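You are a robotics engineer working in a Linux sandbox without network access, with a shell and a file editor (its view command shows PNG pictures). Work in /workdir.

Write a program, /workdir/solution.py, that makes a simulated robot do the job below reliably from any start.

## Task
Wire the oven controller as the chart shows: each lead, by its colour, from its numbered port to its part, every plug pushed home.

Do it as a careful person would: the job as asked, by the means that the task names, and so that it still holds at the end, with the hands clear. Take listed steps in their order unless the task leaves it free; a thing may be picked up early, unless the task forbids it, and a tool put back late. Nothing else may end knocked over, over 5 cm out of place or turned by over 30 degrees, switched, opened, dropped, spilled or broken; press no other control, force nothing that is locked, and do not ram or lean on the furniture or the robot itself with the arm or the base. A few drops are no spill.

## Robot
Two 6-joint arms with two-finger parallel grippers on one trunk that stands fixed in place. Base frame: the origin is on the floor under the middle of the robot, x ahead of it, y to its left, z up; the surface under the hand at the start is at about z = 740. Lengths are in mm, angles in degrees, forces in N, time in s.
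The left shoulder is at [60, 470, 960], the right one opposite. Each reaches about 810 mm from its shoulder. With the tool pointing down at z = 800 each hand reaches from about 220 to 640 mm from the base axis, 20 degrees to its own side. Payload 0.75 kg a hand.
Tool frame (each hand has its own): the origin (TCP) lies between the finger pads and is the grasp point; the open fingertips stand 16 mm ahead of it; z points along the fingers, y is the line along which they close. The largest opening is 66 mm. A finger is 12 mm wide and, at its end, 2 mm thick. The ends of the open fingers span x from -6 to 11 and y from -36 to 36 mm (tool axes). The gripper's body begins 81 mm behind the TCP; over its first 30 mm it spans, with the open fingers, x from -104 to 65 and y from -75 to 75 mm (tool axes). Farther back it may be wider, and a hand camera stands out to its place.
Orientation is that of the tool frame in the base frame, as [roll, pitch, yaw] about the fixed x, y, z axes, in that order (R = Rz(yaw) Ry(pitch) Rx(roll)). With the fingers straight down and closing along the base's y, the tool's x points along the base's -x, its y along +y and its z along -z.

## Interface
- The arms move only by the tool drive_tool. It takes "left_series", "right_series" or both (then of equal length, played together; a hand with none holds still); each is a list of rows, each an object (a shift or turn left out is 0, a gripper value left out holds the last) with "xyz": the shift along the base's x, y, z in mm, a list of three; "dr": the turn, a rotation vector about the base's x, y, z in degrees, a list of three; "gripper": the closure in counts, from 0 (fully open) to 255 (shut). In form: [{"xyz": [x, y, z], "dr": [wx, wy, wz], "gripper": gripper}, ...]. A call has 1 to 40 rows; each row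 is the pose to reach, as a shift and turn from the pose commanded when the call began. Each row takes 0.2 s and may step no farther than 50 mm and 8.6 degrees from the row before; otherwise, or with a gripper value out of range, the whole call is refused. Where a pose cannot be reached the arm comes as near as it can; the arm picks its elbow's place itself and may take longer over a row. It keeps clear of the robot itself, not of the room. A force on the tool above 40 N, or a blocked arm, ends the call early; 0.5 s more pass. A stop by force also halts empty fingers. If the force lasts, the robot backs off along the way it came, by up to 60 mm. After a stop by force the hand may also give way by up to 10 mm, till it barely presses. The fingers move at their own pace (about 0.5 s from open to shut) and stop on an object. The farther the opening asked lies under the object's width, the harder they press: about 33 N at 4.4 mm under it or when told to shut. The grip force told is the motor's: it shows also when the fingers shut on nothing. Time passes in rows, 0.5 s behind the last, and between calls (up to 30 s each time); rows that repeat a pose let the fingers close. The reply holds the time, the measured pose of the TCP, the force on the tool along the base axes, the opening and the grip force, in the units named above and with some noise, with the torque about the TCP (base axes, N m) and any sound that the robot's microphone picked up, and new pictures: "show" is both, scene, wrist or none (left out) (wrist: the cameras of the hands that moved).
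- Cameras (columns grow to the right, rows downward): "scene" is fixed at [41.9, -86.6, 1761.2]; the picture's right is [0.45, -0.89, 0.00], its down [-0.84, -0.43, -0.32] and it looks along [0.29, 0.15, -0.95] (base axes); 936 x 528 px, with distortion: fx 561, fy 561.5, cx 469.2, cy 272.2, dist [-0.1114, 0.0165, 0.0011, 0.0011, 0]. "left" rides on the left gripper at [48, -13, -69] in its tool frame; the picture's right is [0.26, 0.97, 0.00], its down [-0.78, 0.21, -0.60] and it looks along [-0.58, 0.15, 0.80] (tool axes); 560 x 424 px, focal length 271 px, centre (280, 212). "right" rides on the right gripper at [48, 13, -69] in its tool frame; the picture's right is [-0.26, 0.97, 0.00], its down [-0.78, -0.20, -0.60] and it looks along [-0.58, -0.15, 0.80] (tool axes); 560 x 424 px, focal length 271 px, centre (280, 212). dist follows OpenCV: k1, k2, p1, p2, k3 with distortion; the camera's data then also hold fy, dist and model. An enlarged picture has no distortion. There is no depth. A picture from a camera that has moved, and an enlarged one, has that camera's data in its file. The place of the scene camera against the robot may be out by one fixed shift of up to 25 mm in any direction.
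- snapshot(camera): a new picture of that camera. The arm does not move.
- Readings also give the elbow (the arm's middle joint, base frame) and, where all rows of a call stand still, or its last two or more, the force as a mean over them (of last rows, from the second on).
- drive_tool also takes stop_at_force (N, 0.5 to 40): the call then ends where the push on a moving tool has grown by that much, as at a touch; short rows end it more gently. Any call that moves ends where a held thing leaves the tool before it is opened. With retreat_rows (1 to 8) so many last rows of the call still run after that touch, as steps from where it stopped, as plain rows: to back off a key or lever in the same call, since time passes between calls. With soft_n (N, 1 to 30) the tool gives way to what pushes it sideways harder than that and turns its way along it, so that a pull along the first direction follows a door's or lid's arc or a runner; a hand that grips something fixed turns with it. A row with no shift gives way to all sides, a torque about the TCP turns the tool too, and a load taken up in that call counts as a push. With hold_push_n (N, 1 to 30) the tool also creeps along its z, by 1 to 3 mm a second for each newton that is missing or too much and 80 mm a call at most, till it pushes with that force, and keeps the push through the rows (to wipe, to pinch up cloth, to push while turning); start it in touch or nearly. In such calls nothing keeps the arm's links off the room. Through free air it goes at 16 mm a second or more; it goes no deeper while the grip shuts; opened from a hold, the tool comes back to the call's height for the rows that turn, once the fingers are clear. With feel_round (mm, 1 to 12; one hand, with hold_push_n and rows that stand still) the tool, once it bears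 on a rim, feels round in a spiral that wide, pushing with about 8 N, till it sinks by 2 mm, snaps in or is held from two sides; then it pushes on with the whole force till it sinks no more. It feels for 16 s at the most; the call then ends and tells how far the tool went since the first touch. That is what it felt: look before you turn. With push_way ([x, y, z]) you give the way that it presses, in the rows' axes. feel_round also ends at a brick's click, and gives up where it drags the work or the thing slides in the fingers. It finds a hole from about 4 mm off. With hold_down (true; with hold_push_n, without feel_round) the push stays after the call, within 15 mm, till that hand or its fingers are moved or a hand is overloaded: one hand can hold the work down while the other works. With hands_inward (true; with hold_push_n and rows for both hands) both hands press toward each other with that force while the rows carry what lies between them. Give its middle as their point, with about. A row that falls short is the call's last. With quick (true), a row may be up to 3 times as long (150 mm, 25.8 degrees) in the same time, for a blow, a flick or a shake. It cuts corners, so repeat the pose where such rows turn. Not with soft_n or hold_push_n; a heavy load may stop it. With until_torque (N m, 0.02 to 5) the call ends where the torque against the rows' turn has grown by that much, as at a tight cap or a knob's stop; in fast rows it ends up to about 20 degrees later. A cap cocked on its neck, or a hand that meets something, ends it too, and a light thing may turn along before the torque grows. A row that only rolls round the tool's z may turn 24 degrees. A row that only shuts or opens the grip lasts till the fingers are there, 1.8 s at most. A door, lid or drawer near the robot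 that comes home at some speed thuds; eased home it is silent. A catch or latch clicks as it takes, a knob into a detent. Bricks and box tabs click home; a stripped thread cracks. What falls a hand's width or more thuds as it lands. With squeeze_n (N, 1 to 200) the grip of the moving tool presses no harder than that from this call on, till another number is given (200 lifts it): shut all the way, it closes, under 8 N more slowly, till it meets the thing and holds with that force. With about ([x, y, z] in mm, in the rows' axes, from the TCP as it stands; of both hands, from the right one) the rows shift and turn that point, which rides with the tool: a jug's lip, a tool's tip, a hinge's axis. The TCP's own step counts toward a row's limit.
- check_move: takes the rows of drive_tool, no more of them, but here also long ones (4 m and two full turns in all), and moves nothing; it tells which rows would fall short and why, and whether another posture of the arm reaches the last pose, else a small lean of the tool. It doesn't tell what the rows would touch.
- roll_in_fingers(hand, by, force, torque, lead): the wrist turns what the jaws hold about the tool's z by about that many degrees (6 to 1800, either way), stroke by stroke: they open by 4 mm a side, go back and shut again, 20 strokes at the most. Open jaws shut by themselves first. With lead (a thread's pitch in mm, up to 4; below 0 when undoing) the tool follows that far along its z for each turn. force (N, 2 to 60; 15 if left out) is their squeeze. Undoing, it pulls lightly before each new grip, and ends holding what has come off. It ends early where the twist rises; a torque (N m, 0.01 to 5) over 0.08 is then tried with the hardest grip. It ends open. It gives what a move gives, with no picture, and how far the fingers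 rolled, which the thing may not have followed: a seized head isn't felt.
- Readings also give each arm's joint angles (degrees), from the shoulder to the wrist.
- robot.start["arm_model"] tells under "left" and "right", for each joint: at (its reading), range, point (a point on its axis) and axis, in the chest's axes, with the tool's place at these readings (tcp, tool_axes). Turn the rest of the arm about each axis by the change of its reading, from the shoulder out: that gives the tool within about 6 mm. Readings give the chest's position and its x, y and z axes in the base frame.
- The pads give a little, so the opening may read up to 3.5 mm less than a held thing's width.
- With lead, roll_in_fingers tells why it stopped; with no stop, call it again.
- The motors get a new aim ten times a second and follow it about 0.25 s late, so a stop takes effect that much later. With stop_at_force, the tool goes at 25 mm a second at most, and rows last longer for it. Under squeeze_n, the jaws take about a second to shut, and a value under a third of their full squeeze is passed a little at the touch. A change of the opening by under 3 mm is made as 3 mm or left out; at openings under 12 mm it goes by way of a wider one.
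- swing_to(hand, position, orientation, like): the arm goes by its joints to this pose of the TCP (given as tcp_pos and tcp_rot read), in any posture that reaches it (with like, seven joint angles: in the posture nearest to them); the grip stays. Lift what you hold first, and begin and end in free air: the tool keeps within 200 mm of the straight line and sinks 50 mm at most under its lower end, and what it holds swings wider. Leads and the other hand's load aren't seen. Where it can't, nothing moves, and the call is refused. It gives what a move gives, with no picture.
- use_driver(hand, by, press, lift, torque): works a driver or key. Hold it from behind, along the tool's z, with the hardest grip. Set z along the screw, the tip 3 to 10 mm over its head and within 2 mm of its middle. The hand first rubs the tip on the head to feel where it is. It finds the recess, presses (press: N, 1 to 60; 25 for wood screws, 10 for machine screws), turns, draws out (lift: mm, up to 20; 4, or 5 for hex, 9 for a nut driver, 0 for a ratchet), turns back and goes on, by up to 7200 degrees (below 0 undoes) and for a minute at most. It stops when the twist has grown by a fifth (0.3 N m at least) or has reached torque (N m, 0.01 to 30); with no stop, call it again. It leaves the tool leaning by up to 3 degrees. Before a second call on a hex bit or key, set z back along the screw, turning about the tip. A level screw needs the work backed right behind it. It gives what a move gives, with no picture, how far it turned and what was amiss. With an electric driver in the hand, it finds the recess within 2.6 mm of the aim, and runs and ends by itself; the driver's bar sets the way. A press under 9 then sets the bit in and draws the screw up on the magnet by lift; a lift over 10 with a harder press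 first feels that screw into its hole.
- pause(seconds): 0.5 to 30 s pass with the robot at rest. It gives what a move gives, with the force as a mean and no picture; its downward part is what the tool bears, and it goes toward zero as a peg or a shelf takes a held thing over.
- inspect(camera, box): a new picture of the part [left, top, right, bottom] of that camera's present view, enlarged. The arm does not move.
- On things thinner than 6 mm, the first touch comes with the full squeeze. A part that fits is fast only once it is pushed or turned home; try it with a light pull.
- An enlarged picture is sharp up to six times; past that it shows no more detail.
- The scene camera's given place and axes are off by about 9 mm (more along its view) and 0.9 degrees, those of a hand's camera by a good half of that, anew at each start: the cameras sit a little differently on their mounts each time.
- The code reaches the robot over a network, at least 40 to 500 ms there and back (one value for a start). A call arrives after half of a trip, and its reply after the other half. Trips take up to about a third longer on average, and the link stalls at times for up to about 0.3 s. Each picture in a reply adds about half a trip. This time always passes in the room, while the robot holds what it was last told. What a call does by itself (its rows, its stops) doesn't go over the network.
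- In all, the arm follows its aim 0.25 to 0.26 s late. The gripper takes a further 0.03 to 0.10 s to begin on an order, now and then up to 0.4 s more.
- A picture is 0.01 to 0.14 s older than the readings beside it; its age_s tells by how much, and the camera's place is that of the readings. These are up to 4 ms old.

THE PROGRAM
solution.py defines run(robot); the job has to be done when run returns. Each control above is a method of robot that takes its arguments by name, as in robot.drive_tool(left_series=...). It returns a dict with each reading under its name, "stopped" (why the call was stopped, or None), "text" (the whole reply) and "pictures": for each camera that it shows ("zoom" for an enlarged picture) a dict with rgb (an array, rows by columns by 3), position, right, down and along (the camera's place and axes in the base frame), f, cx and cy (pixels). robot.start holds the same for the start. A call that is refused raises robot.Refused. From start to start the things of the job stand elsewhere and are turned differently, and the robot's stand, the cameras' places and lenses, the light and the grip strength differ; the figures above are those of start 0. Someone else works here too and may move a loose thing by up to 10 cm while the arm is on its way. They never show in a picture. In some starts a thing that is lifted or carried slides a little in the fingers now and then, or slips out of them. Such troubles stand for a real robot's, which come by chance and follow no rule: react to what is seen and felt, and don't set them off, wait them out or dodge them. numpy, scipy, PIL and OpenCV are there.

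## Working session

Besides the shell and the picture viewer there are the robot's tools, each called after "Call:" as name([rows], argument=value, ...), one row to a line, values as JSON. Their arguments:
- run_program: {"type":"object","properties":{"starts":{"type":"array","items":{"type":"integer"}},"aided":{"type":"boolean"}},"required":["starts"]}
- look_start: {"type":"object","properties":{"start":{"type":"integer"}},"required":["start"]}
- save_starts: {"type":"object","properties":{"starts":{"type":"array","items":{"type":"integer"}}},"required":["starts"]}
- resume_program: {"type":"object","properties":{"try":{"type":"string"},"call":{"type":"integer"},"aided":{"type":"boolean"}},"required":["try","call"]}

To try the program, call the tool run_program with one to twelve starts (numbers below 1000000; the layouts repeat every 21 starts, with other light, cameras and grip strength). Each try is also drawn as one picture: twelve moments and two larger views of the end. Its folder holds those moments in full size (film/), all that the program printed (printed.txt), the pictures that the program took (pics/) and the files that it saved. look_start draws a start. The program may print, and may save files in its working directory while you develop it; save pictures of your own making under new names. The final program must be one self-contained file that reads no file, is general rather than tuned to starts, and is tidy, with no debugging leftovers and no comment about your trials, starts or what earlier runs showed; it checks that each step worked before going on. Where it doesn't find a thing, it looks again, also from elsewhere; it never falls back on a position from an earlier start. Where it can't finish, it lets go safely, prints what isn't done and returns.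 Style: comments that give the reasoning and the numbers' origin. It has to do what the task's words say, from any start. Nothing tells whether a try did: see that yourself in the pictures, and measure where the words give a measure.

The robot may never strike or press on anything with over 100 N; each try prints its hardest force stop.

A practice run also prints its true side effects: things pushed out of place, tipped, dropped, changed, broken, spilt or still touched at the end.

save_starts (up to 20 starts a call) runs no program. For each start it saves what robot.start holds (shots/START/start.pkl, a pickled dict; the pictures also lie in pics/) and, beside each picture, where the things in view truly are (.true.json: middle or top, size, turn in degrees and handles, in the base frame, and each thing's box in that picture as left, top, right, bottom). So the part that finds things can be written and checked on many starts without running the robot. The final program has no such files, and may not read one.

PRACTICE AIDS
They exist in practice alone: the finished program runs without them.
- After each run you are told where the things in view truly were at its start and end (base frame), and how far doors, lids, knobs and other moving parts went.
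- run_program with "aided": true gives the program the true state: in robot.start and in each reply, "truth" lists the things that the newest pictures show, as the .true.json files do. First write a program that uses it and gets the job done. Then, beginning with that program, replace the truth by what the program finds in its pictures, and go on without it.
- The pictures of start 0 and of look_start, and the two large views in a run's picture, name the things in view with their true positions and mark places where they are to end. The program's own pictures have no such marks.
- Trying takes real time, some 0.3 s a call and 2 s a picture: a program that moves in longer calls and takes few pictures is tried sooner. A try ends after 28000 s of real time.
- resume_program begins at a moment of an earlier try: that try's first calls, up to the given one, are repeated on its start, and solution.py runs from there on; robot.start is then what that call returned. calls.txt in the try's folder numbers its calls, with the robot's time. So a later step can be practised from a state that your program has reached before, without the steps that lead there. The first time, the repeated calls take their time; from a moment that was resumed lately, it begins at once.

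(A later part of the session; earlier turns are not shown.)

```bash
cd /workdir && cat src/a_geometry.py src/debug.py src/b_fitting.py
```

```text
from collections import Counter, namedtuple
from itertools import combinations, permutations

import cv2
import numpy as np
from scipy.spatial.transform import Rotation

# ---------------------------------------------------------------- poses
# A pose is a 4 x 4 matrix. A small change of pose is six numbers: a rotation
# vector in degrees and a shift in mm.


def unit(v):
    v = np.asarray(v, float)
    return v / (np.linalg.norm(v, axis=-1, keepdims=True) + 1e-12)


def turn(rotvec):
    return Rotation.from_rotvec(np.array(rotvec, float), degrees=True).as_matrix()


def pose(position=(0, 0, 0), heading=0.0, pitch=0.0, roll=0.0):
    """Pose whose x axis has this heading and points up by pitch."""
    T = np.eye(4)
    T[:3, :3] = Rotation.from_euler("xyz", [roll, -pitch, heading], degrees=True).as_matrix()
    T[:3, 3] = position
    return T


def frame(axes, position):
    """Pose from axes (columns) that may be a little out of square."""
    u, _, vt = np.linalg.svd(np.array(axes, float))
    T = pose(position)
    T[:3, :3] = u @ vt
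    return T


def inv(T):
    return np.linalg.inv(T)


def carry(T, points):
    return np.asarray(points, float) @ T[:3, :3].T + T[:3, 3]


def nudge(T, change):
    """T turned about its own origin and shifted, in its parent's axes."""
    moved = T.copy()
    moved[:3, :3] = turn(change[:3]) @ T[:3, :3]
    moved[:3, 3] += change[3:]
    return moved


def shifted(T, shift):
    return pose(shift) @ T


def gap(goal, T):
    """The change that nudges T onto goal."""
    rotvec = Rotation.from_matrix(goal[:3, :3] @ T[:3, :3].T).as_rotvec(degrees=True)
    return np.r_[rotvec, goal[:3, 3] - T[:3, 3]]


def apart(A, B):
    return np.linalg.norm(A[:3, 3] - B[:3, 3])


def heading_of(T):
    return np.degrees(np.arctan2(T[..., 1, 0], T[..., 0, 0]))


def flat(T):
    """x, y and heading, for one pose or many."""
    return np.stack([T[..., 0, 3], T[..., 1, 3], heading_of(T)], -1)


def pitch_of(T):
    return np.degrees(np.arcsin(np.clip(T[2, 0], -1, 1)))


def wrapped(angle):
    return (angle + 180) % 360 - 180


def spaced(a, b, count):
    """Points evenly spread between a and b, without the ends."""
    return np.linspace(np.array(a, float), np.array(b, float), count + 2)[1:-1]


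import pickle, time, os
np.set_printoptions(suppress=True, precision=2, linewidth=250)
LOGFILE = ['log.txt']
NOW = dict(call=0, t=0.0, truth=None)
def log(*a):
    a = [round(float(x), 2) if isinstance(x, (float, np.floating)) else x for x in a]
    if LOGFILE[0]:
        with open(LOGFILE[0], 'a') as f: print(f"[{NOW['call']} {NOW['t']:.0f}s]", *a, file=f)
    else: print(*a)
def dump(name, thing):
    if LOGFILE[0] == 'log.txt':
        with open(name, 'ab') as f: pickle.dump(thing, f)
def record(arm, view, picture):
    view.number = NOW['call']
    dump('views.pkl', dict(n=view.number, side=arm.side, mount=arm.mount, opening=arm.opening, tool=arm.tool(), board=arm.calibration.board(), joints=arm.joints))
    log('picture', arm.side, round(view.f))
def packed(reply, fn):
    out = dict(reply)
    out['pictures'] = {k: dict(p, rgb=fn(p['rgb'])) for k, p in (reply.get('pictures') or {}).items()}
    return out
def read_tape(name):
    out = []
    with open(name, 'rb') as f:
        while True:
            try: out.append(pickle.load(f))
            except EOFError: return out
class TapeEnd(BaseException): pass
class Tape:
    """Records the robot's replies; with a tape, plays its first calls back before going live."""
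    def __init__(self, robot, tape=None, upto=None):
        self.robot, self.played = robot, read_tape(tape)[:None if upto is None else upto + 1] if tape else []
        self.Refused = robot.Refused if robot else RuntimeError
        NOW['call'] = -1
        self.start = self.call('start', {})
    def call(self, name, kw):
        NOW['call'] += 1
        if NOW['call'] < len(self.played):
            was, _, reply = self.played[NOW['call']]
            if was != name: raise TapeEnd(f'call {NOW["call"]}: {name} but tape has {was}')
            reply = packed(reply, lambda b: cv2.imdecode(b, 1))
        elif self.robot is None: raise TapeEnd('end')
        else: reply = self.robot.start if name == 'start' else getattr(self.robot, name)(**kw)
        dump('tape.pkl', (name, kw, packed(reply, lambda a: cv2.imencode('.png', a)[1])))
        NOW['t'] = reply.get('time_s', NOW['t']); NOW['truth'] = reply.get('truth') or NOW['truth']
        return reply
    def __getattr__(self, name):
        return lambda **kw: self.call(name, kw)
# ---------------------------------------------------------------- pictures


def tone(rgb):
    """Brightness and two hue values as logarithms, so that exposure and colour
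    cast only add a constant. The 12 keeps the grain of dark pixels down."""
    r, g, b = np.moveaxis(np.log(np.asarray(rgb, np.float32) + 12), -1, 0)
    return np.stack([(r + g + b) / 3, r - g, g - b], -1)


def sample(image, uv):
    """Image values at sub-pixel places."""
    flat = np.float32(uv).reshape(-1, uv.shape[-2], 2)
    values = cv2.remap(image, flat[..., 0], flat[..., 1], cv2.INTER_LINEAR,
                       borderMode=cv2.BORDER_REPLICATE)
    return values.reshape(uv.shape[:-1] + image.shape[2:])


class View:
    """A picture with its lens. free marks the pixels that no finger hides."""

    def __init__(self, picture):
        self.f = float(picture["f"])
        self.centre = np.array([picture["cx"], picture["cy"]], float)
        rgb = picture["rgb"]
        if "dist" in picture:
            lens = np.array([[self.f, 0, self.centre[0]],
                             [0, picture.get("fy", self.f), self.centre[1]], [0, 0, 1]])
            square = lens.copy()
            square[1, 1] = self.f
            rgb = cv2.undistort(rgb, lens, np.array(picture["dist"], float), None, square)
        self.rgb = rgb.astype(np.float32)
        self.size = np.array(rgb.shape[1::-1])
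        self.free = np.ones(rgb.shape[:2], np.float32)
        axes = np.column_stack([picture["right"], picture["down"], picture["along"]])
        self.told = frame(axes, picture["position"])

    def pixels(self, camera, points):
        seen = (np.asarray(points, float) - camera[:3, 3]) @ camera[:3, :3]
        return self.project(seen)

    def project(self, seen):
        return self.centre + self.f * seen[..., :2] / np.maximum(seen[..., 2:], 1e-3)

    def pixels_for(self, camera, changes, points):
        """The points' pixels for each of many changes of the camera's pose."""
        eyes, axes = camera[:3, 3] + changes[:, 3:], turn(changes[:, :3]) @ camera[:3, :3]
        return np.clip(self.project((points - eyes[:, None]) @ axes), -9, 9999)

    def rays(self, camera, uv):
        flat = (np.asarray(uv, float) - self.centre) / self.f
        return np.concatenate([flat, np.ones_like(flat[..., :1])], -1) @ camera[:3, :3].T

    def shows(self, uv):
        inside = ((uv > 2) & (uv < self.size - 3)).all(-1)
        return inside & (sample(self.free, np.clip(uv, -9, 9999)) > 0.5)

    def tones(self):
        """Tone of each pixel against the grey that fills most of a picture: the table."""
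        tones = tone(self.rgb)
        some = tones[::4, ::4][self.free[::4, ::4] > 0.5]
        grey = some[(np.hypot(some[:, 1], some[:, 2]) < 0.22) & (some[:, 0] > 4.2)]
        return tones - np.median(grey if len(grey) > 50 else some, axis=0)


class Outline:
    """Points on a thing's visible edges, each with the edge's direction, the way
    out of the thing, and how the colour changes that way (zero: unknown)."""

    def __init__(self):
        self.pieces = []

    def add(self, points, along, outward, step=(0, 0, 0), keep=True):
        columns = [np.broadcast_to(np.array(c, float), points.shape)
                   for c in (points, along, outward, unit(step))]
        self.pieces.append(np.stack(columns)[:, np.broadcast_to(keep, len(points))])

    def arrays(self):
        return np.concatenate(self.pieces, axis=1)


def find_edges(view, uv, normals, steps, reach):
    """Offset along each normal to the best edge within reach pixels, and its strength."""
    t = np.arange(-reach - 1, reach + 1.01, 0.5)
    line = uv[:, None] + t[:, None] * normals[:, None]
    sideways = normals[:, None, ::-1] * [1, -1]
    profile = sum(sample(view.rgb, line + k * sideways) for k in (-1, 0, 1)) / 3
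    slope = profile[:, 2:] - profile[:, :-2]
    strength = np.where(steps.any(1)[:, None], (slope * steps[:, None]).sum(2),
                        np.linalg.norm(slope, axis=2))
    before, here, after, t = strength[:, :-2], strength[:, 1:-1], strength[:, 2:], t[2:-2]
    peaks = np.where((here >= before) & (here > after), here, 0)
    best = np.argmax(peaks * np.exp(-0.5 * (t / (0.8 * reach + 0.5)) ** 2), axis=1)
    at = np.arange(len(uv)), best
    bend = np.minimum(before[at] - 2 * here[at] + after[at], -1e-6)
    return t[best] + np.clip(0.25 * (before[at] - after[at]) / bend, -0.5, 0.5), peaks[at]


class Fit:
    """Lays a model's outline on the edges of pictures from one camera pose.

    outline(eye) gives the model's edges as seen from eye, camera(x) the camera's
    pose in the model's frame for unknowns x, which are 0 with covariance prior
    beforehand. The search narrows through reaches (pixels). Afterwards x and
    covariance hold the result, found the count of points that lie on an edge,
    and share their part of all that should show."""

    NOISE = 0.6  # pixels; edges scatter by 0.2, but neighbours err alike

    def __init__(self, views, outline, camera, prior, reaches, start=None):
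        self.x = np.zeros(len(prior)) if start is None else np.array(start, float)
        self.covariance, self.found, self.share = prior, 0, 0.0
        belief = np.linalg.inv(prior)
        for reach in reaches:
            eye = camera(self.x)
            others = [camera(self.x + 0.01 * e) for e in np.eye(len(prior))]
            model = outline(eye[:3, 3])
            measured = [self.measure(view, model, eye, others, reach) for view in views]
            slopes, offsets, trust = (np.concatenate(m) for m in zip(*measured))
            if len(offsets) < 6:
                return
            change = np.zeros(len(prior))
            for width in np.geomspace(reach, max(reach / 4, 1.0), 6):
                weight = trust / (1 + ((offsets - slopes @ change) / width) ** 2) ** 2
                weight /= max(self.NOISE, 0.15 * reach) ** 2
                information = slopes.T @ (weight[:, None] * slopes) + belief
                change = np.linalg.solve(information, slopes.T @ (weight * offsets) - belief @ self.x)
            self.x = self.x + change
        on_edge = (np.abs(offsets - slopes @ change) < 1.0) & (trust > 0.3)
        self.covariance = np.linalg.inv(information)
        self.found, self.share = int(on_edge.sum()), float(on_edge.mean())

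    @staticmethod
    def measure(view, model, eye, others, reach):
        points, along, outward, steps = model[:, view.shows(view.pixels(eye, model[0]))]
        if not len(points):
            return np.zeros((0, len(others))), np.zeros(0), np.zeros(0)
        uv = view.pixels(eye, points)
        normals = unit(view.pixels(eye, points + 0.1 * along) - uv)[:, ::-1] * [1, -1]
        normals *= np.sign(((view.pixels(eye, points + 0.1 * outward) - uv) * normals).sum(1))[:, None]
        offsets, strength = find_edges(view, uv, normals, steps, reach)
        slopes = np.stack([((view.pixels(o, points) - uv) * normals).sum(1) for o in others], 1)
        # Grain alone makes slopes of up to 4 grey levels a pixel.
        return slopes / 0.01, offsets, np.clip(strength / 4 - 1, 0, 1)


def search(score, spread, rounds, seed=0):
    """Best x of score(many x), by drawing ever closer round the best so far."""
    random = np.random.default_rng(seed)
    best = np.zeros((1, len(spread)))
    for scale, count in rounds:
        drawn = best[random.integers(len(best), size=count)]
        x = np.vstack([best, drawn + random.normal(size=drawn.shape) * spread * scale])
        scores = np.concatenate([score(part) for part in np.array_split(x, 1 + len(x) // 500)])
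        order = np.argsort(-scores)
        best = x[order[:max(3, int(25 * scale))]]
    return best[0], scores[order[0]]
```

```bash
cd /workdir && cat src/c_models.py src/d_arms.py
```

```text
# ---------------------------------------------------------------- the board
# All work is laid out in the board's frame: the origin is on the table under
# port 3, x runs into the board, y to the left, z up. The sizes are measured
# from enlarged pictures; where the board stands is found anew on each run.

SOCKET_Z, SOCKET_RADIUS = 40.0, 3.6
PLATE_TOP, PLATE_ENDS, ROUNDING = 8.0, (-461.0, 382.0), 4.7
LABEL_Z = (63.9, 82.2)
DISPLAY = (20.8, 94.3, 79.3, 103.1)
KNOBS = {"SONDA": 160.0, "GAS": 115.0, "FAISCA": 148.0, "ALARME": 135.0}  # tops of what stands on the boxes
# name: middle y, width, depth, top, label width, colour (the table being grey 115)
BOXES = {
    "FONTE": (310.0, 99.6, 80.5, 89.4, 58.3, (40, 42, 46)),
    "SONDA": (185.0, 69.8, 80.5, 89.4, 58.3, (45, 80, 130)),
    "controller": (0.0, 210.0, 90.3, 109.4, 0, (150, 150, 150)),
    "GAS": (-195.0, 74.9, 80.5, 89.4, 58.3, (140, 115, 25)),
    "FAISCA": (-300.0, 69.8, 80.5, 89.4, 58.3, (120, 35, 35)),
    "ALARME": (-398.5, 63.2, 72.1, 89.2, 50.8, (85, 92, 105)),
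}
PARTS = [name for name in BOXES if name != "controller"]
SOCKETS = {f"port {n}": 40.0 * (3 - n) for n in range(1, 6)}
SOCKETS.update({name: BOXES[name][0] for name in PARTS})
CORNERS = np.array([[[0, y - w / 2, PLATE_TOP], [depth, y + w / 2, top]]
                    for y, w, depth, top, _, _ in BOXES.values()])
LIGHTER, DARKER, LESS_BROWN = (1, 1, 1), (-1, -1, -1), (0, 0.4, 1)
X, Y, Z = np.eye(3)


def clear_of_boxes(points, eye):
    """Which points no box hides from eye."""
    way = (eye - points)[:, None] + 1e-9
    near = (CORNERS[:, 0] + 1.5 - points[:, None]) / way
    far = (CORNERS[:, 1] - 1.5 - points[:, None]) / way
    enters, leaves = np.minimum(near, far).max(2), np.maximum(near, far).min(2)
    return ~((leaves > enters) & (leaves > 0)).any(1)


def board_outline(eye, empty=tuple(SOCKETS)):
    """Empty sockets, labels, the display, the plate's foot and the boxes' silhouettes."""
    outline = Outline()
    angle = np.linspace(0, 2 * np.pi, 16, endpoint=False)
    ring = np.outer(np.cos(angle), Y) + np.outer(np.sin(angle), Z)
    for name in empty:
        middle = np.array([0, SOCKETS[name], SOCKET_Z])
        outline.add(middle + SOCKET_RADIUS * ring, np.cross(X, ring), ring, LIGHTER)
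    labels = [(y - w / 2, y + w / 2, *LABEL_Z, DARKER) for y, _, _, _, w, _ in BOXES.values() if w]
    for y0, y1, z0, z1, step in labels + [(*DISPLAY, LIGHTER)]:
        for z, out in ((z0, -Z), (z1, Z)):
            outline.add(spaced([0, y0, z], [0, y1, z], 12), Y, out, step)
        for y, out in ((y0, -Y), (y1, Y)):
            outline.add(spaced([0, y, z0], [0, y, z1], 6), Z, out, step)
    foot = spaced([0.5, PLATE_ENDS[0], 0.8], [0.5, PLATE_ENDS[1], 0.8], 100)
    outline.add(foot, Y, -X - Z, LESS_BROWN)
    # A rounded edge shows where the line of sight grazes it.
    for core in CORNERS + [[ROUNDING], [-ROUNDING]]:
        for axis, along in enumerate((X, Y, Z)):
            for ends in ((0, 0), (0, 1), (1, 0), (1, 1)):
                pick = np.insert(ends, axis, 0)
                start = core[pick, range(3)]
                length = core[1, axis] - core[0, axis]
                out = (2 * pick - 1) * (1 - along)
                grazing = unit(np.cross(along, start - eye))
                grazing *= np.sign(grazing @ out)
                if (grazing * out > -1e-9).all():
                    edge = spaced(start, start + length * along, int(length / 9))
                    outline.add(edge + ROUNDING * grazing, along, grazing)
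    model = outline.arrays()
    return model[:, clear_of_boxes(model[0], eye)]


def board_patches(eye):
    """Points on the board's faces with their tones, for a first rough match."""
    points, colours = [], []

    def patch(low, high, colour, pitch=9.0):
        grid = [spaced(a, b, max(1, int((b - a) / pitch))) for a, b in zip(low, high)]
        grid = np.stack(np.meshgrid(*grid), -1).reshape(-1, 3)
        points.append(grid)
        colours.append(np.tile(colour, (len(grid), 1)))

    for (low, high), (y, _, _, top, label, colour) in zip(CORNERS, BOXES.values()):
        patch(low, [0, high[1], 53 if label else 30], colour)
        patch([0, low[1], top], high, 1.25 * np.array(colour), 14)
        if label:
            patch([0, y - label / 2, LABEL_Z[0]], [0, y + label / 2, LABEL_Z[1]], (130, 130, 130), 6)
    patch([0, DISPLAY[0], DISPLAY[2]], [0, DISPLAY[1], DISPLAY[3]], (40, 35, 35), 7)
    patch([0, PLATE_ENDS[0], 5], [0, PLATE_ENDS[1], 5], (125, 98, 70))
    patch([-22, PLATE_ENDS[0], 0], [-22, PLATE_ENDS[1], 0], (115, 115, 115))
    for (left, _), (_, right) in zip(CORNERS, CORNERS[1:]):
        patch([0, right[1], PLATE_TOP], [30, left[1], PLATE_TOP], (110, 85, 60), 7)
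    points, colours = np.vstack(points), np.vstack(colours)
    seen = clear_of_boxes(points, eye)
    return points[seen], tone(colours[seen]) - tone([115, 115, 115])


def likeness(tones, expected, width=0.25):
    """1 where tones match, falling to 0; brightness counts half, as shading changes it."""
    return np.exp(-0.5 * (((tones - expected) * [0.5, 1, 1]) ** 2).sum(-1) / width ** 2)


# ---------------------------------------------------------------- a plug
# Its frame: the origin in the middle of the coloured barrel, x along the pin.
# Barrel 14 by 28 mm, pin 30 mm, black sleeve 10 mm.

BARREL_RADIUS, BARREL_HALF = 7.0, 13.9
PIN_RADIUS, PIN_TIP = 3.1, 43.5
SLEEVE_END, SLEEVE_RADII = -24.0, (3.0, 3.85)
HOME = PIN_TIP - BARREL_HALF  # the tip's depth when the barrel meets the face
# colour: its two hue values against the table's grey (medians of some 40 plugs each)
HUES = {"red": (1.0, 0.07), "green": (-0.75, 0.55), "blue": (-0.4, -0.56), "yellow": (0.18, 1.1)}
COLOURS = [*HUES, "white"]
# colour: how red, green and blue change from the barrel to something grey
FADING = {"red": (-2, 1, 1), "green": (1, -1.6, 0.4), "blue": (1, 0.3, -1.5),
          "yellow": (-0.7, -0.6, 1.3), "white": DARKER}


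def lying(plug):
    """This pose laid flat on the table."""
    return pose(np.r_[plug[:2, 3], BARREL_RADIUS], heading_of(plug))


def in_line(socket, depth=HOME, roll=0.0):
    """A plug on a socket's axis, its tip that far past the face."""
    return pose((depth - PIN_TIP, SOCKETS[socket], SOCKET_Z), roll=roll)


def colour_maps(tones, surround):
    """For each lead colour, 0 to 1 for how well each pixel has it. Shade and gloss
    weaken a hue but do not turn it. White is grey that is a fifth or more
    brighter than the table round it."""
    hue, maps = tones[..., 1:], {}
    for colour, (a, b) in HUES.items():
        along, across = (hue @ way / (a * a + b * b) for way in ((a, b), (-b, a)))
        maps[colour] = np.clip(4 * along - 1, 0, 1) * np.clip(3 - 8 * np.abs(across) / (0.4 + np.abs(along)), 0, 1)
    grey = np.clip(3 - 15 * np.linalg.norm(hue, axis=-1), 0, 1)
    maps["white"] = grey * np.clip(8 * (tones[..., 0] - surround) - 1, 0, 1)
    return {colour: np.float32(shares) for colour, shares in maps.items()}


def plug_outline(eye, colour, pin=True):
    outline = Outline()
    distance = np.hypot(eye[1], eye[2])
    toward = np.array([0, eye[1], eye[2]]) / distance
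    across = np.cross(X, toward)

    def sides(x0, x1, r0, r1, count, step):
        x, r = spaced(x0, x1, count)[:, None], spaced(r0, r1, count)[:, None]
        taper = (r1 - r0) / (x1 - x0)
        cosine = np.clip((r0 + taper * (eye[0] - x0)) / distance, -0.95, 0.95)
        for side in (-1, 1):
            out = cosine * toward + side * np.sqrt(1 - cosine ** 2) * across
            outline.add(x * X + r * out, X + taper * out, out, step)

    def rim(x, radius, facing, count, step):
        # Of an end that faces the eye the far half is silhouette, else the near half.
        angle = np.linspace(-1.15, 1.15, count) + np.pi * (facing * (eye[0] - x) > 0)
        out = np.outer(np.cos(angle), toward) + np.outer(np.sin(angle), across)
        along = np.cross(X, out)
        corner = (x - 0.8 * facing) * X + (radius - 0.8) * out  # rims are rounded by 0.8 mm
        grazing = unit(np.cross(along, corner - eye))
        grazing *= np.sign((grazing * (facing * X + out)).sum(1))[:, None]
        outline.add(corner + 0.8 * grazing, along, grazing, step)

    sides(-BARREL_HALF + 1, BARREL_HALF - 1, BARREL_RADIUS, BARREL_RADIUS, 14, FADING[colour])
    for facing in (-1, 1):
        rim(facing * BARREL_HALF, BARREL_RADIUS, facing, 13, FADING[colour])
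    if pin:
        sides(BARREL_HALF, PIN_TIP, PIN_RADIUS, PIN_RADIUS, 12, (0, 0, 0))
        rim(PIN_TIP, PIN_RADIUS, 1, 9, (0, 0, 0))
    sides(SLEEVE_END, -BARREL_HALF, *SLEEVE_RADII, 6, LIGHTER)
    if eye[0] < -BARREL_HALF:
        angle = np.linspace(-1.3, 1.3, 11)
        out = np.outer(np.cos(angle), toward) + np.outer(np.sin(angle), across)
        outline.add(-(BARREL_HALF + 0.3) * X + SLEEVE_RADII[1] * out, np.cross(X, out), out, LIGHTER)
    # Drop the points whose line of sight runs through another piece of the plug.
    model = outline.arrays()
    sight = model[0][:, None] + np.linspace(0.5, 40, 40)[:, None] * unit(eye - model[0])[:, None]
    joints = [SLEEVE_END, -BARREL_HALF, BARREL_HALF, PIN_TIP + 0.1]
    piece = np.searchsorted(joints, sight[..., 0])
    radius = np.array([2.6, 3.7, BARREL_RADIUS + 0.2, PIN_RADIUS + 0.2, 0])[piece]
    other = piece != np.searchsorted(joints, model[0][:, :1])
    return model[:, ~(other & (np.hypot(sight[..., 1], sight[..., 2]) < radius)).any(1)]


# ---------------------------------------------------------------- the fingers
# Each is a wedge, measured from pictures at several openings (tool frame).

WIDEST = 66.0
TIP_FRONT, TIP_BACK, TIP_Z, TIP_THICK = -1.8, 8.1, 16.0, 2.06
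FRONT_EDGE = np.array([-0.355, 0.098, -1])  # from the tip up the inner face
BACK_EDGE = np.array([0.204, 0.426, -1])  # from the tip up the outer face


def finger_outline(opening):
    outline = Outline()
    for side in (-1, 1):
        mirror = np.array([1, side, 1])
        front = np.array([TIP_FRONT, opening / 2, TIP_Z]) * mirror
        back = np.array([TIP_BACK, opening / 2, TIP_Z]) * mirror
        outer = back + side * TIP_THICK * Y
        outline.add(spaced(front, front + 44 * FRONT_EDGE * mirror, 20), FRONT_EDGE * mirror, -side * Y, LIGHTER)
        outline.add(spaced(outer, outer + 32 * BACK_EDGE * mirror, 20), BACK_EDGE * mirror, side * Y + Z, LIGHTER)
        outline.add(spaced(front, back, 10), X, -side * Y, LIGHTER)
    return outline.arrays()


def clear_of_fingers(points, eye, opening):
    """Which points between the fingers they do not hide from eye."""
    sight = points[:, None] + np.linspace(0.02, 0.6, 40)[:, None] * (eye - points)[:, None]
    x, y, up = sight[..., 0], np.abs(sight[..., 1]) - opening / 2, TIP_Z - sight[..., 2]
    return ~((up > 0) & (x > TIP_FRONT + up * FRONT_EDGE[0] - 0.5) & (x < TIP_BACK + up * BACK_EDGE[0] + 0.5)
             & (y > up * FRONT_EDGE[1] - 0.3) & (y < TIP_THICK + up * BACK_EDGE[1])).any(1)


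def mask_fingers(view, mount, opening, margin=0.5):
    """Takes the fingers, grown by margin mm, and their round roots out of view.free."""
    for side in (-1, 1):
        def section(up):
            front, back = TIP_FRONT + up * FRONT_EDGE[0], TIP_BACK + up * BACK_EDGE[0]
            inner = opening / 2 + up * FRONT_EDGE[1] - margin
            outer = opening / 2 + TIP_THICK + up * BACK_EDGE[1] + margin
            return [(x, side * y, TIP_Z - up) for x in (front - margin, back + margin) for y in (inner, outer)]
        root = [(x, side * (opening / 2 + y), z) for x, z in ((29, -42), (29, -60), (10, -30), (-25, -70))
                for y in (8, 60)]
        for solid in (section(-margin) + section(80), root):
            uv = np.clip(view.pixels(mount, solid), -5000, 5000)
            cv2.fillConvexPoly(view.free, cv2.convexHull(np.int32(np.round(uv))), 0)


FINGERS_DOWN = np.diag([-1.0, 1, -1, 1])


def hand_pose(position=(0, 0, 0), heading=0.0, lean=0.0):
    """The tool with its fingers down, their tips swung forward by lean."""
    return pose(position, heading, lean) @ FINGERS_DOWN


def grip_on_plug(lean, along=0.0, heading=0.0):
    """The tool's pose in a lying plug's frame: the middle of the fingertips' 10 mm
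    on the barrel, and their lower corner 1 mm over the table."""
    past_axis = (BARREL_RADIUS - 1 - 5 * np.sin(np.radians(lean))) / np.cos(np.radians(lean))
    return hand_pose((along, 0, 0), heading, lean) @ pose((-(TIP_FRONT + TIP_BACK) / 2, 0, past_axis - TIP_Z))


def hand_points(opening):
    """Points on the parts of the hand that could touch the board, as the other hand's camera shows them."""
    def sheet(xs, ys, z):
        return [(x, y, z) for x in np.linspace(*xs, 4) for y in np.arange(ys[0], ys[1] + 1, 12.5)]
    fingers = [(x, side * (opening / 2 + y), TIP_Z - up) for up in range(0, 70, 8) for side in (-1, 1)
               for x in (TIP_FRONT + up * FRONT_EDGE[0], TIP_BACK + up * BACK_EDGE[0])
               for y in (0, TIP_THICK + min(up, 40) * BACK_EDGE[1])]
    rail, housing = sheet((-30, 30), (-75, 75), -81), sheet((-104, -55), (-25, 25), -100)
    return np.array(fingers + rail + housing + sheet((40, 65), (-25, 25), -62))


def clearance(tool, points, wired):
    """How far these points of the hand stay from the board and the plugs in it."""
    solids = [*CORNERS, [[0, PLATE_ENDS[0], 0], [100, PLATE_ENDS[1], PLATE_TOP]]]
    solids += [[[22, SOCKETS[name] - 18, 0], [58, SOCKETS[name] + 18, top]] for name, top in KNOBS.items()]
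    solids += [[[SLEEVE_END - BARREL_HALF, SOCKETS[name] - BARREL_RADIUS, SOCKET_Z - BARREL_RADIUS],
                [0, SOCKETS[name] + BARREL_RADIUS, SOCKET_Z + BARREL_RADIUS]] for name in wired]
    solids, points = np.array(solids), carry(tool, points)[:, None]
    return np.maximum(solids[:, 0] - points, points - solids[:, 1]).max(2).min()


# ---------------------------------------------------------------- the arms

TURNING = [0, 1, 3, 4, 5, 6]  # the third of the seven joint readings is fixed


class Kinematics:
    """The arm as robot.start describes it, in the base frame."""

    def __init__(self, model, chest):
        self.rest = np.array(model["at"])[TURNING]
        self.points = carry(chest, model["point"])[TURNING]
        self.axes = unit(np.array(model["axis"])[TURNING]) @ chest[:3, :3].T
        self.tool = chest @ frame(np.transpose(model["tool_axes"]), model["tcp"])
        self.shoulder = self.points[1]
        chain = [self.shoulder, self.points[2], self.points[4], self.tool[:3, 3]]
        self.upper, self.fore, self.hand = np.linalg.norm(np.diff(chain, axis=0), axis=1)

    def forward(self, joints):
        """The tool's pose, and its change for a degree of each joint."""
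        T, axes, points = np.eye(4), [], []
        for axis, point, R in zip(self.axes, self.points, turn(self.axes * (joints - self.rest)[:, None])):
            axes.append(T[:3, :3] @ axis)
            points.append(carry(T, point))
            link = pose(point - R @ point)
            link[:3, :3] = R
            T = T @ link
        T = T @ self.tool
        return T, np.vstack([np.transpose(axes), np.radians(np.cross(axes, T[:3, 3] - points)).T])

    def inverse(self, goal, joints):
        """The joint angles for goal, in the posture of the given ones."""
        for _ in range(40):
            T, slopes = self.forward(joints)
            step = np.linalg.solve(slopes.T @ slopes + 1e-3 * np.eye(6), slopes.T @ gap(goal, T))
            joints = joints + step / max(1, np.abs(step).max() / 15)
            if np.abs(step).max() < 1e-3:
                break
        return joints

    def strain(self, T):
        """For one pose or many: 0 where it is easy, about 1 near the limits,
        infinite past them. A stretched arm reads much friction as force, and a
        straight wrist has to spin for every small move."""
        backward, fingers = T[..., :3, 0], T[..., :3, 2]
        wrist = T[..., :3, 3] - self.hand * fingers - self.shoulder
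        reach = np.linalg.norm(wrist, axis=-1)
        slack, out = self.upper + self.fore - reach, unit(wrist * [1, 1, 0])
        cosine = (reach ** 2 + self.fore ** 2 - self.upper ** 2) / (2 * reach * self.fore)
        rise = (np.arcsin(wrist[..., 2] / reach) - np.arccos(np.clip(cosine, -1, 1)))[..., None]
        forearm, under = np.cos(rise) * out + np.sin(rise) * Z, np.sin(rise) * out - np.cos(rise) * Z
        bend = np.degrees(np.arccos(np.clip((forearm * fingers).sum(-1), -1, 1)))
        # The hand must not lean past the forearm, nor face backward: either winds a joint up.
        wound = ((under * fingers).sum(-1) < -0.03) | ((out * backward).sum(-1) > 0.5)
        strain = (np.maximum(0, 110 - slack) / 75) ** 2 + (np.maximum(0, 24 - bend) / 12) ** 2
        return np.where((slack < 22) | (reach < 170) | (bend < 14) | wound, np.inf, strain)


class Calibration:
    """A Kalman filter for where the board stands and what the joints' readings
    are off by. Each arm has six steady offsets, and six small ones that hold only
    near the posture of its last picture (sag and play)."""

    STEADY = np.array([1.5, 1.5, 1.5, 3.0, 3.0, 3.0])  # degrees; the hand is off by 2 to 6
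    LOCAL = np.array([0.10, 0.15, 0.25, 0.25, 0.2, 0.25])  # scatter left by steady offsets

    def __init__(self, place, heading):
        self.state = np.r_[heading, place, np.zeros(24)]
        # The scene camera places the board to about 25 mm; the table's height is given.
        spread = np.r_[2.0, 25, 25, 3, self.STEADY, self.LOCAL, self.STEADY, self.LOCAL]
        self.covariance = np.diag(spread ** 2)
        self.posture = {}

    @staticmethod
    def slots(side):
        first = 4 if side == "left" else 16
        return slice(first, first + 6), slice(first + 6, first + 12)

    def board(self):
        return pose(self.state[1:4], self.state[0])

    def memory(self, side, joints):
        return np.exp(-np.linalg.norm(joints - self.posture.get(side, joints)) / 50)

    def offsets(self, side, joints):
        steady, local = self.slots(side)
        return self.state[steady] + self.memory(side, joints) * self.state[local]

    def predict(self, arm):
        """The camera's pose on the board, its slopes to the state, and its covariance."""
        steady, local = self.slots(arm.side)
        kept = max(self.memory(arm.side, arm.joints) - 0.01, 0)
        self.posture[arm.side] = arm.joints
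        self.state[local] *= kept
        self.covariance[local] *= kept
        self.covariance[:, local] *= kept
        self.covariance[local, local] += np.diag((1 - kept ** 2) * self.LOCAL ** 2)
        camera = arm.camera()
        slopes = np.zeros((6, len(self.state)))
        for k in [*range(4), *range(steady.start, steady.stop)]:
            self.state[k] += 0.01
            slopes[:, k] = gap(arm.camera(), camera) / 0.01
            self.state[k] -= 0.01
        slopes[:, local] = slopes[:, steady]
        return camera, slopes, slopes @ self.covariance @ slopes.T + 1e-4 * np.eye(6)

    def update(self, slopes, prior, fit):
        gain = self.covariance @ slopes.T @ np.linalg.inv(prior)
        self.state += gain @ fit.x
        self.covariance -= gain @ (prior - fit.covariance) @ gain.T


class Play:
    """How far each joint trails its command. Friction holds a joint until the
    command is half a band ahead of the band's middle, which gravity shifts. Both
    are learnt from every free move, by a Kalman filter for each joint."""

    HALF = np.array([0.16, 1.0, 0.42, 0.27, 0.23, 0.05])  # degrees, from moves to and fro
    SCATTER = np.array([0.10, 0.13, 0.15, 0.3, 0.2, 0.35])  # what this model leaves unexplained

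    def __init__(self):
        self.state = np.c_[np.zeros(6), self.HALF]
        self.covariance = np.array([np.diag([1.0, 0.2 * half]) ** 2 for half in self.HALF])

    @staticmethod
    def ways(step):
        """Each joint's direction; one that is as good as there rests inside its band."""
        return np.clip(step / 0.06, -1, 1)

    def lead(self, ways):
        return self.state[:, 0] + ways * self.state[:, 1]

    def doubt(self):
        self.covariance[:, 0, 0] += 0.5 ** 2

    def learn(self, ways, lags, travel):
        self.covariance[:, 0, 0] += 0.04 ** 2 + (0.015 * travel) ** 2
        self.covariance[:, 1, 1] += (0.002 * travel * self.HALF) ** 2
        for j in np.flatnonzero(np.abs(ways) > 0.5):
            slopes = np.array([1, ways[j]])
            spread = self.covariance[j] @ slopes
            gain = spread / (slopes @ spread + self.SCATTER[j] ** 2)
            bound = 3 * np.sqrt(slopes @ spread + self.SCATTER[j] ** 2)  # more is a tug, not friction
            self.state[j] += gain * np.clip(lags[j] - slopes @ self.state[j], -bound, bound)
            self.covariance[j] -= np.outer(gain, spread)
```

```bash
cd /workdir && cat src/e_seeing.py src/f_hand.py
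```

```text
# ---------------------------------------------------------------- finding things


def board_score(view, camera):
    """A score for many changes of the camera's pose: how well the board's colours then fit."""
    points, expected = board_patches(camera[:3, 3])
    tones = view.tones()

    def score(changes):
        uv = view.pixels_for(camera, changes, points)
        return (view.shows(uv) * (likeness(sample(tones, uv), expected) - 0.4)).sum(1)
    return score


def find_board(view, seed):
    """The board's place and heading in the base frame, roughly, from the scene camera.
    The search spreads over what the arms can reach of a table at z = 740."""
    guess = pose((520, 0, 740))
    camera = inv(guess) @ view.told
    score = board_score(view, camera)

    def fitness(places):
        rotvec = np.outer(-places[:, 2], Z)
        eyes = np.einsum("nij,nj->ni", turn(rotvec), camera[:3, 3] - places * [1, 1, 0])
        return score(np.c_[rotvec, eyes - camera[:3, 3]]) - places[:, 2] ** 2

    best, _ = search(fitness, np.array([70, 130, 3.0]), [(1, 4000), (0.3, 1000), (0.1, 500), (0.03, 300)], seed)
    return guess[:3, 3] + best * [1, 1, 0], best[2]


def find_mount(view, nominal, opening):
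    """Where a hand camera really sits, from the fingers' edges; None if they do not show well."""
    model = finger_outline(opening)
    brightness = np.log(view.rgb.mean(2) + 20)

    def contrast(shifts):
        outside, inside = (sample(brightness, view.pixels_for(nominal, np.c_[0 * shifts, shifts], points))
                           for points in (model[0] + model[2], model[0] - model[2]))
        return np.clip(outside - inside, -0.5, 0.5).sum(1)

    spread = np.array([0.3, 0.3, 0.3, 4.5, 4.5, 4.5])  # a good half of the scene camera's error
    shift, _ = search(contrast, spread[3:], [(1, 2500), (0.35, 800), (0.12, 400)])
    fit = Fit([view], lambda eye: model, lambda x: nudge(nominal, x), np.diag(spread ** 2),
              (4, 3, 2, 2), np.r_[0, 0, 0, shift])
    log('mount', fit.x, fit.found, fit.share)
    return nudge(nominal, fit.x) if fit.share > 0.7 else None


def fit_plug(view, camera, colour, guess, spread, reaches):
    """A plug's pose near guess and its Fit. spread is for x, y, z, heading and pitch."""
    def place(x):
        return guess @ pose(x[:3], x[3], x[4])
    fit = Fit([view], lambda eye: plug_outline(eye, colour), lambda x: inv(place(x)) @ camera,
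              np.diag(np.square(spread)), reaches)
    return place(fit.x), fit


def find_barrel(view, camera, colour, guess, spread, shows):
    """The pose of a plug that is held in line, by the pads or by a socket, or None.
    spread tells how far it may have slid, sunk and pitched from guess, shows(points)
    what is not hidden. The pin is left out: it mirrors what is behind it."""
    def outline(eye, plug):
        model = plug_outline(eye, colour, pin=False)
        return model[:, shows(carry(plug, model[0]))]

    local, spread = inv(guess) @ camera, np.array(spread, float)
    points, _, outward, steps = outline(local[:3, 3], guess)
    pixel = np.linalg.norm(local[:3, 3]) / view.f  # mm
    soft = cv2.GaussianBlur(view.rgb, (0, 0), max(0.35 / pixel, 0.6))

    def contrast(slips):
        rotvec = np.outer(slips[:, 2], Y)
        eyes = np.einsum("nij,nj->ni", turn(rotvec), local[:3, 3] - slips[:, [0, 0, 1]] * [1, 0, 1])
        changes = np.c_[rotvec, eyes - local[:3, 3]]
        outside, inside = (sample(soft, view.pixels_for(local, changes, points + way * outward))
                           for way in (0.8, -0.8))
        return np.tanh(((outside - inside) * steps).sum(2) / 20).sum(1) - 0.3 * ((slips / spread) ** 2).sum(1)

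    (x, z, pitch), _ = search(contrast, spread, [(1, 3000), (0.25, 800), (0.08, 400)])
    rough = guess @ pose((x, 0, z), pitch=pitch)

    def place(x):
        return rough @ pose(x[:3], x[3], x[4])
    fit = Fit([view], lambda eye: outline(eye, rough), lambda x: inv(place(x)) @ camera,
              np.diag(np.square([1.5, 0.5, spread[1] / 2, 0.8, spread[2] / 2])),
              np.array([2.5, 1.5, 1, 0.8]) * max(view.f / 271, 2))
    log('barrel', colour, np.array([x, z, pitch]), fit.x, fit.found, fit.share)
    return place(fit.x) if fit.found >= 22 and fit.share > 0.5 else None


Plug = namedtuple("Plug", "colour pose")


class TopView:
    """The table in front of the board as if seen from straight above, a pixel to
    the mm, at the height of a lying plug's axis. Rows run along x, columns along y."""

    CORNER, SHAPE = np.array([-330.0, -600.0]), (330, 1160)
    GRID = np.dstack([*(np.indices(SHAPE) + CORNER[:, None, None]), np.full(SHAPE, BARREL_RADIUS)])

    def __init__(self, view, camera):
        self.view, self.camera = view, camera
        uv = np.clip(view.pixels(camera, self.GRID), -9, 9999)
        sight = self.GRID - camera[:3, 3]
        # Beyond 1.6 mm a pixel, or seen flatter than 30 degrees, a barrel is too vague.
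        self.seen = view.shows(uv) & (np.linalg.norm(sight, axis=2) < min(1.6 * view.f, 2 * camera[2, 3]))
        tones = sample(view.tones(), uv) * self.seen[..., None]
        filled = np.where(self.seen, tones[..., 0], np.median(tones[..., 0][self.seen]) if self.seen.any() else 0)
        surround = cv2.medianBlur(np.uint8(np.clip(filled * 80 + 160, 0, 255)), 61) / 80 - 2
        self.colours = {c: shares * self.seen for c, shares in colour_maps(tones, surround).items()}
        self.dark = np.float32(np.clip(2.5 * (surround - filled) - 0.5, 0, 1))

    @classmethod
    def at(cls, image, places, points):
        """A map's values at points (x, y) of a thing, for each of its places (x, y, heading)."""
        points, places = np.asarray(points, float), np.atleast_2d(places)
        turned = np.exp(1j * np.radians(places[:, 2:])) * (points[:, 0] + 1j * points[:, 1])
        rows, columns = places[:, :1] + turned.real, places[:, 1:2] + turned.imag
        return sample(image, np.stack([columns - cls.CORNER[1], rows - cls.CORNER[0]], -1))

    def shows(self, plug):
        corners = [(x, y) for x in (SLEEVE_END, 22) for y in (-BARREL_RADIUS, BARREL_RADIUS)]
        return self.at(np.float32(self.seen), flat(plug), corners).min() > 0.5

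    def behind(self, colour, points):
        """How much of this colour shows in the line of sight through points at any height; NaN where unseen."""
        eye = self.camera[:3, 3]
        landing = eye + (points - eye) * (eye[2] - BARREL_RADIUS) / (eye[2] - points[..., 2:])
        uv = np.clip(landing[..., 1::-1] - self.CORNER[::-1], -9, 9999)
        inside = ((uv > 0) & (uv < self.SHAPE[::-1])).all(-1) & (sample(np.float32(self.seen), uv) > 0.99)
        return np.where(inside, sample(self.colours[colour], uv), np.nan)

    def plug_score(self, colour, places):
        """Colour on the barrel, none beside it or on the pin, a dark sleeve, then the cord."""
        def mean(image, xs, ys):
            return self.at(image, places, [(x, y) for x in xs for y in ys]).mean(1)
        shares = self.colours[colour]
        return (mean(shares, (-11, -6, 0, 6, 11), (-4.5, 0, 4.5)) - mean(shares, (-10, 0, 10), (-11, 11))
                - 0.5 * mean(shares, (20, 24, 28), (-3, 3)) + 0.2 * mean(shares, (-29, -32), (-1, 1))
                + 0.5 * mean(self.dark * (1 - shares), (-22, -20, -18), (-1, 1)))

    def plugs(self):
        found = []
        for colour, shares in self.colours.items():
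            # A barrel fills a square of 9 mm, a cord of 4 mm does not.
            solid = np.uint8(cv2.blur(shares, (9, 9)) > 0.7)
            count, _, sizes, middles = cv2.connectedComponentsWithStats(solid)
            for k in sorted(range(1, count), key=lambda k: -sizes[k, cv2.CC_STAT_AREA])[:6]:
                start = np.r_[middles[k, ::-1] + self.CORNER, 0]
                best, score = search(lambda x: self.plug_score(colour, start + x), np.array([5, 5, 120.0]),
                                     [(1, 1500), (0.15, 300), (0.04, 150)])
                x, y, heading = start + best
                guess = pose((x, y, BARREL_RADIUS), heading)
                if score < 0.9 or not self.shows(guess) or any(apart(guess, other.pose) < 12 for other in found):
                    continue
                plug, fit = fit_plug(self.view, self.camera, colour, guess, (2, 2, 0.7, 6, 2), (4, 3, 2, 2))
                log('  blob', colour, np.array([x, y, wrapped(heading)]), score, fit.x, fit.found, fit.share)
                # A plug that is plugged in would seem to lie with its pin inside the board.
                if fit.found >= 35 and fit.share > 0.5 and carry(plug, PIN_TIP * X)[0] < 6:
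                    found.append(Plug(colour, lying(plug)))
        return found




class Cords:
    """Other leads' cords round a lying plug. A cord is where every view shows its
    colour in the line of sight, which finds hanging ones as well as lying ones."""

    GRID = np.stack(np.meshgrid(np.arange(-24, 47, 2), np.arange(-20, 21, 2), np.arange(-4, 39, 3),
                                indexing="ij"), -1)

    def __init__(self, plug, tops):
        points = carry(plug.pose, self.GRID)
        agreed = [np.fmin.reduce([top.behind(colour, points) for top in tops])
                  for colour in COLOURS if colour != plug.colour]
        filled = np.nan_to_num(agreed).max(0)
        self.x, self.y = self.GRID[..., 0, 0], self.GRID[..., 0, 1]
        self.any_height = filled.max(2)
        self.low = (filled * (self.GRID[..., 2] < 11)).max(2)  # on the table or on the barrel

    def near(self):
        """Whether a cord comes where the fingers or the pin could catch it."""
        return (self.any_height[(np.abs(self.y) <= 14) & (self.x > -14)] > 0.5).sum() >= 4

    def way_in(self, random):
        """Where along the barrel, and how far aside, the shut fingertips come down
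        clear of cords. A little behind the middle leaves room to slide under the push."""
        def cost(along, aside):
            lengthwise = np.exp(-((self.x - along) / 8) ** 4)
            tips, swept = lengthwise * np.exp(-((self.y - aside) / 5) ** 2), lengthwise * (np.abs(self.y) < 15)
            return (np.average(self.any_height, weights=tips) + 2 * np.average(self.low, weights=swept)
                    + ((along + 2) / 30) ** 2 + (aside / 40) ** 2 + 0.01 * random.random())
        return min(((along, aside) for along in range(-8, 5, 2) for aside in range(-8, 9, 2)), key=lambda at: cost(*at))
class Trouble(Exception):
    """A step has not worked out; the plan is made anew from what is then seen."""


class Arm:
    """One arm with its hand and camera. Poses are in the board's frame and true,
    that is, with the calibration's offsets taken in."""

    STIFFNESS = np.array([2.7, 4.0, 6.0, 1.1, 1.8, 1.3])  # N m a degree: the readings' torque over the joints' lag
    TRAVEL_Z = 120.0  # here the rail and the housing pass over the tallest knob

    def __init__(self, robot, side):
        self.robot, self.side, self.calibration = robot, side, None
        chest = frame(np.transpose(robot.start["chest axes"]), robot.start["chest position"])
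        self.kinematics = Kinematics(robot.start["arm_model"][side], chest)
        self.play = Play()
        self.read(robot.start)
        self.aim = self.told  # the pose last commanded, from which the rows count
        self.nominal = self.mount = inv(self.told) @ View(robot.start["pictures"][side]).told

    def read(self, reply):
        axes = Rotation.from_euler("xyz", reply[self.side + "_tcp_rot"], degrees=True).as_matrix()
        self.told = frame(axes, reply[self.side + "_tcp_pos"])
        self.joints = self.kinematics.inverse(self.told, np.array(reply[self.side + "_joint angles"])[TURNING])
        self.opening = reply[self.side + "_opening"]
        self.force = np.array(reply[self.side + "_contact_force"])

    def tool(self):
        true = self.joints + self.calibration.offsets(self.side, self.joints)
        return inv(self.calibration.board()) @ self.kinematics.forward(true)[0]

    def camera(self):
        return self.tool() @ self.mount

    def joints_for(self, goal, near):
        true = self.kinematics.inverse(self.calibration.board() @ goal, near)
        return true - self.calibration.offsets(self.side, near)

    def strain(self, goal):
        return self.kinematics.strain(self.calibration.board() @ goal)

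    def holds(self):
        """The pads give, so a barrel of 14 mm reads as about 12.5."""
        return 10.5 < self.opening < 14

    def picture(self):
        picture = self.robot.snapshot(camera=self.side)["pictures"][self.side]
        view = View(picture)
        mask_fingers(view, self.mount, self.opening)
        record(self, view, picture)
        return view

    def find_held(self, colour, expected):
        """The held plug's pose in the tool's frame, from an enlarged picture of the fingertips."""
        picture = self.robot.inspect(camera=self.side, box=[180, 100, 392, 260])["pictures"]["zoom"]
        record(self, View(picture), picture)
        held = find_barrel(View(picture), self.mount, colour, expected, (4, 2.5, 8),
                           lambda points: clear_of_fingers(points, self.mount[:3, 3], self.opening))
        if held is None:
            raise Trouble(f"the {colour} plug does not sit well in the fingers")
        return held

    def locate(self, view, wired):
        """Improves the calibration with what the picture shows of the board."""
        camera, slopes, prior = self.calibration.predict(self)
        start, reaches = None, (5, 3, 2, 2)
        if np.sqrt(np.trace(prior[:3, :3])) > 1.0:  # degrees; too vague to go for the nearest edges
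            root, score = np.linalg.cholesky(prior), board_score(view, camera)
            best, _ = search(lambda z: score(z @ root.T) - 0.5 * (z ** 2).sum(1), np.ones(6),
                             [(1, 2000), (0.4, 800), (0.2, 400), (0.1, 300), (0.05, 300)])
            start, reaches = root @ best, (8, 6, 4, 3, 2, 2)
        empty = [name for name in SOCKETS if name not in wired]
        fit = Fit([view], lambda eye: board_outline(eye, empty), lambda x: nudge(camera, x), prior, reaches, start)
        good = fit.found >= 20 and fit.share > 0.5 if start is None else fit.found >= 100 and fit.share > 0.7
        log('locate', self.side, fit.x, fit.found, fit.share, good)
        if good:
            self.calibration.update(slopes, prior, fit)
        return good

    def send(self, aims, opening=None):
        """Drives through commanded poses. Gives the reply; its "stopped" tells of an early end."""
        steps = []
        for before, aim in zip([self.aim] + aims, aims):
            change = gap(aim, before)
            count = int(max(np.linalg.norm(change[3:]) / 48, np.linalg.norm(change[:3]) / 8.3)) + 1
            steps += [nudge(before, change * k / count) for k in range(1, count + 1)]
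        grip = {} if opening is None else {"gripper": int(round(255 * (1 - opening / WIDEST)))}
        for first in range(0, len(steps), 40):
            changes = [gap(step, self.aim) for step in steps[first:first + 40]]
            rows = [{"xyz": change[3:].tolist(), "dr": change[:3].tolist(), **grip} for change in changes]
            reply = self.robot.drive_tool(**{self.side + "_series": rows})
            self.read(reply)
            self.aim = nudge(self.aim, changes[-1])
            log('send', self.side, len(rows), self.tool()[:3, 3], 'q', self.joints.round(), 'lag', self.kinematics.inverse(self.aim, self.joints) - self.joints, 'F', self.force, self.opening, reply['stopped'] or '', *[l for l in reply['text'].split('\n') if 'heard' in l])
            if reply["stopped"] or apart(self.aim, self.told) > 60:
                self.aim = self.told  # an early end makes the measured pose the commanded one
                self.play.doubt()
                break
        return reply

    def go(self, *goals, pace=35.0, ways=None, push=None, opening=None, within=25.0):
        """Straight lines through the goals, pace mm a row, each joint commanded
        ahead by its play in the way it turns (or in the given ways). With push, a
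        force in N, the hand is in touch with something: each joint then also gets
        the command that its share of that load bends out of it, so the hand stays in line."""
        here, joints, aims = self.tool(), self.joints, []
        first = joints
        for goal in goals:
            change = gap(goal, here)
            count = int(max(np.linalg.norm(change[3:]) / pace, np.linalg.norm(change[:3]) / 6)) + 1
            for k in range(1, count + 1):
                before, joints = joints, self.joints_for(nudge(here, change * k / count), joints)
                turning = Play.ways((joints - before) * count) if ways is None else ways
                lead = self.play.lead(turning)
                if push is not None:
                    levers = np.degrees(self.kinematics.forward(joints)[1][3:].T) / 1000
                    lead += levers @ self.calibration.board()[:3, :3] @ push / self.STIFFNESS
                aims.append(self.kinematics.forward(joints + lead)[0])
            here = goal
        reply = self.send(aims + aims[-1:], opening)
        log('   miss', gap(self.tool(), here))
        if push is None:
            if reply["stopped"] or apart(here, self.tool()) > within:
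                raise Trouble(f"the {self.side} hand was held back")
            moved = (self.joints - first) * turning > 0.03
            lags = self.kinematics.inverse(self.aim, self.joints) - self.joints
            self.play.learn(turning if ways is None else turning * moved, lags, np.linalg.norm(joints - first))
        return reply

    def creep(self, *goals):
        """A call for each 20 mm, so that a cord drawing taut is felt before it is tugged."""
        for goal in goals:
            start = self.tool()
            change = gap(goal, start)
            count = int(np.linalg.norm(change[3:]) / 20) + 1
            for k in range(1, count + 1):
                self.go(nudge(start, change * k / count), within=11)

    def settle(self, goal, within):
        for _ in range(3):
            self.go(goal)
            if apart(goal, self.tool()) < within:
                break

    def facing(self, place):
        """The level way from the shoulder to place, and its heading."""
        way = unit((place - carry(inv(self.calibration.board()), self.kinematics.shoulder)) * [1, 1, 0])
        return way, np.degrees(np.arctan2(way[1], way[0]))

    def travel(self, goal, opening=None, wary=False):
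        """Up, across and down to goal. A long turn goes by way of facing outward,
        as the other way round would wind the wrist up."""
        start, end = (shifted(T, max(self.TRAVEL_Z - T[2, 3], 0) * Z) for T in (self.tool(), goal))
        way = [start, end]
        if np.linalg.norm(gap(end, start)[:3]) > 100:
            middle = (start + end)[:3, 3] / 2
            way.insert(1, hand_pose(middle, self.facing(middle)[1]))
        way = [T for T in way if min(apart(T, self.tool()), apart(T, goal)) > 10]
        if wary:
            self.creep(*way, goal)
        else:
            self.go(*way, goal, pace=45, opening=opening)

    def outlook(self, place, height):
        """A pose from which place shows in the half of the picture that the fingers
        leave free: between straight under the camera and 35 degrees ahead."""
        way, heading = self.facing(place)
        poses = []
        for back, lean in ((0.2, 0), (0.4, 0), (0.6, 8), (0.8, 15), (1.1, 25)):
            x, y, _ = place - back * height * way
            poses.append(hand_pose((min(x, -45), y, height), heading, lean))
        return poses[np.argmin(self.strain(np.array(poses)) + 0.3 * np.arange(len(poses)))]

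    def open_to(self, opening):
        self.send([self.aim], opening)
```

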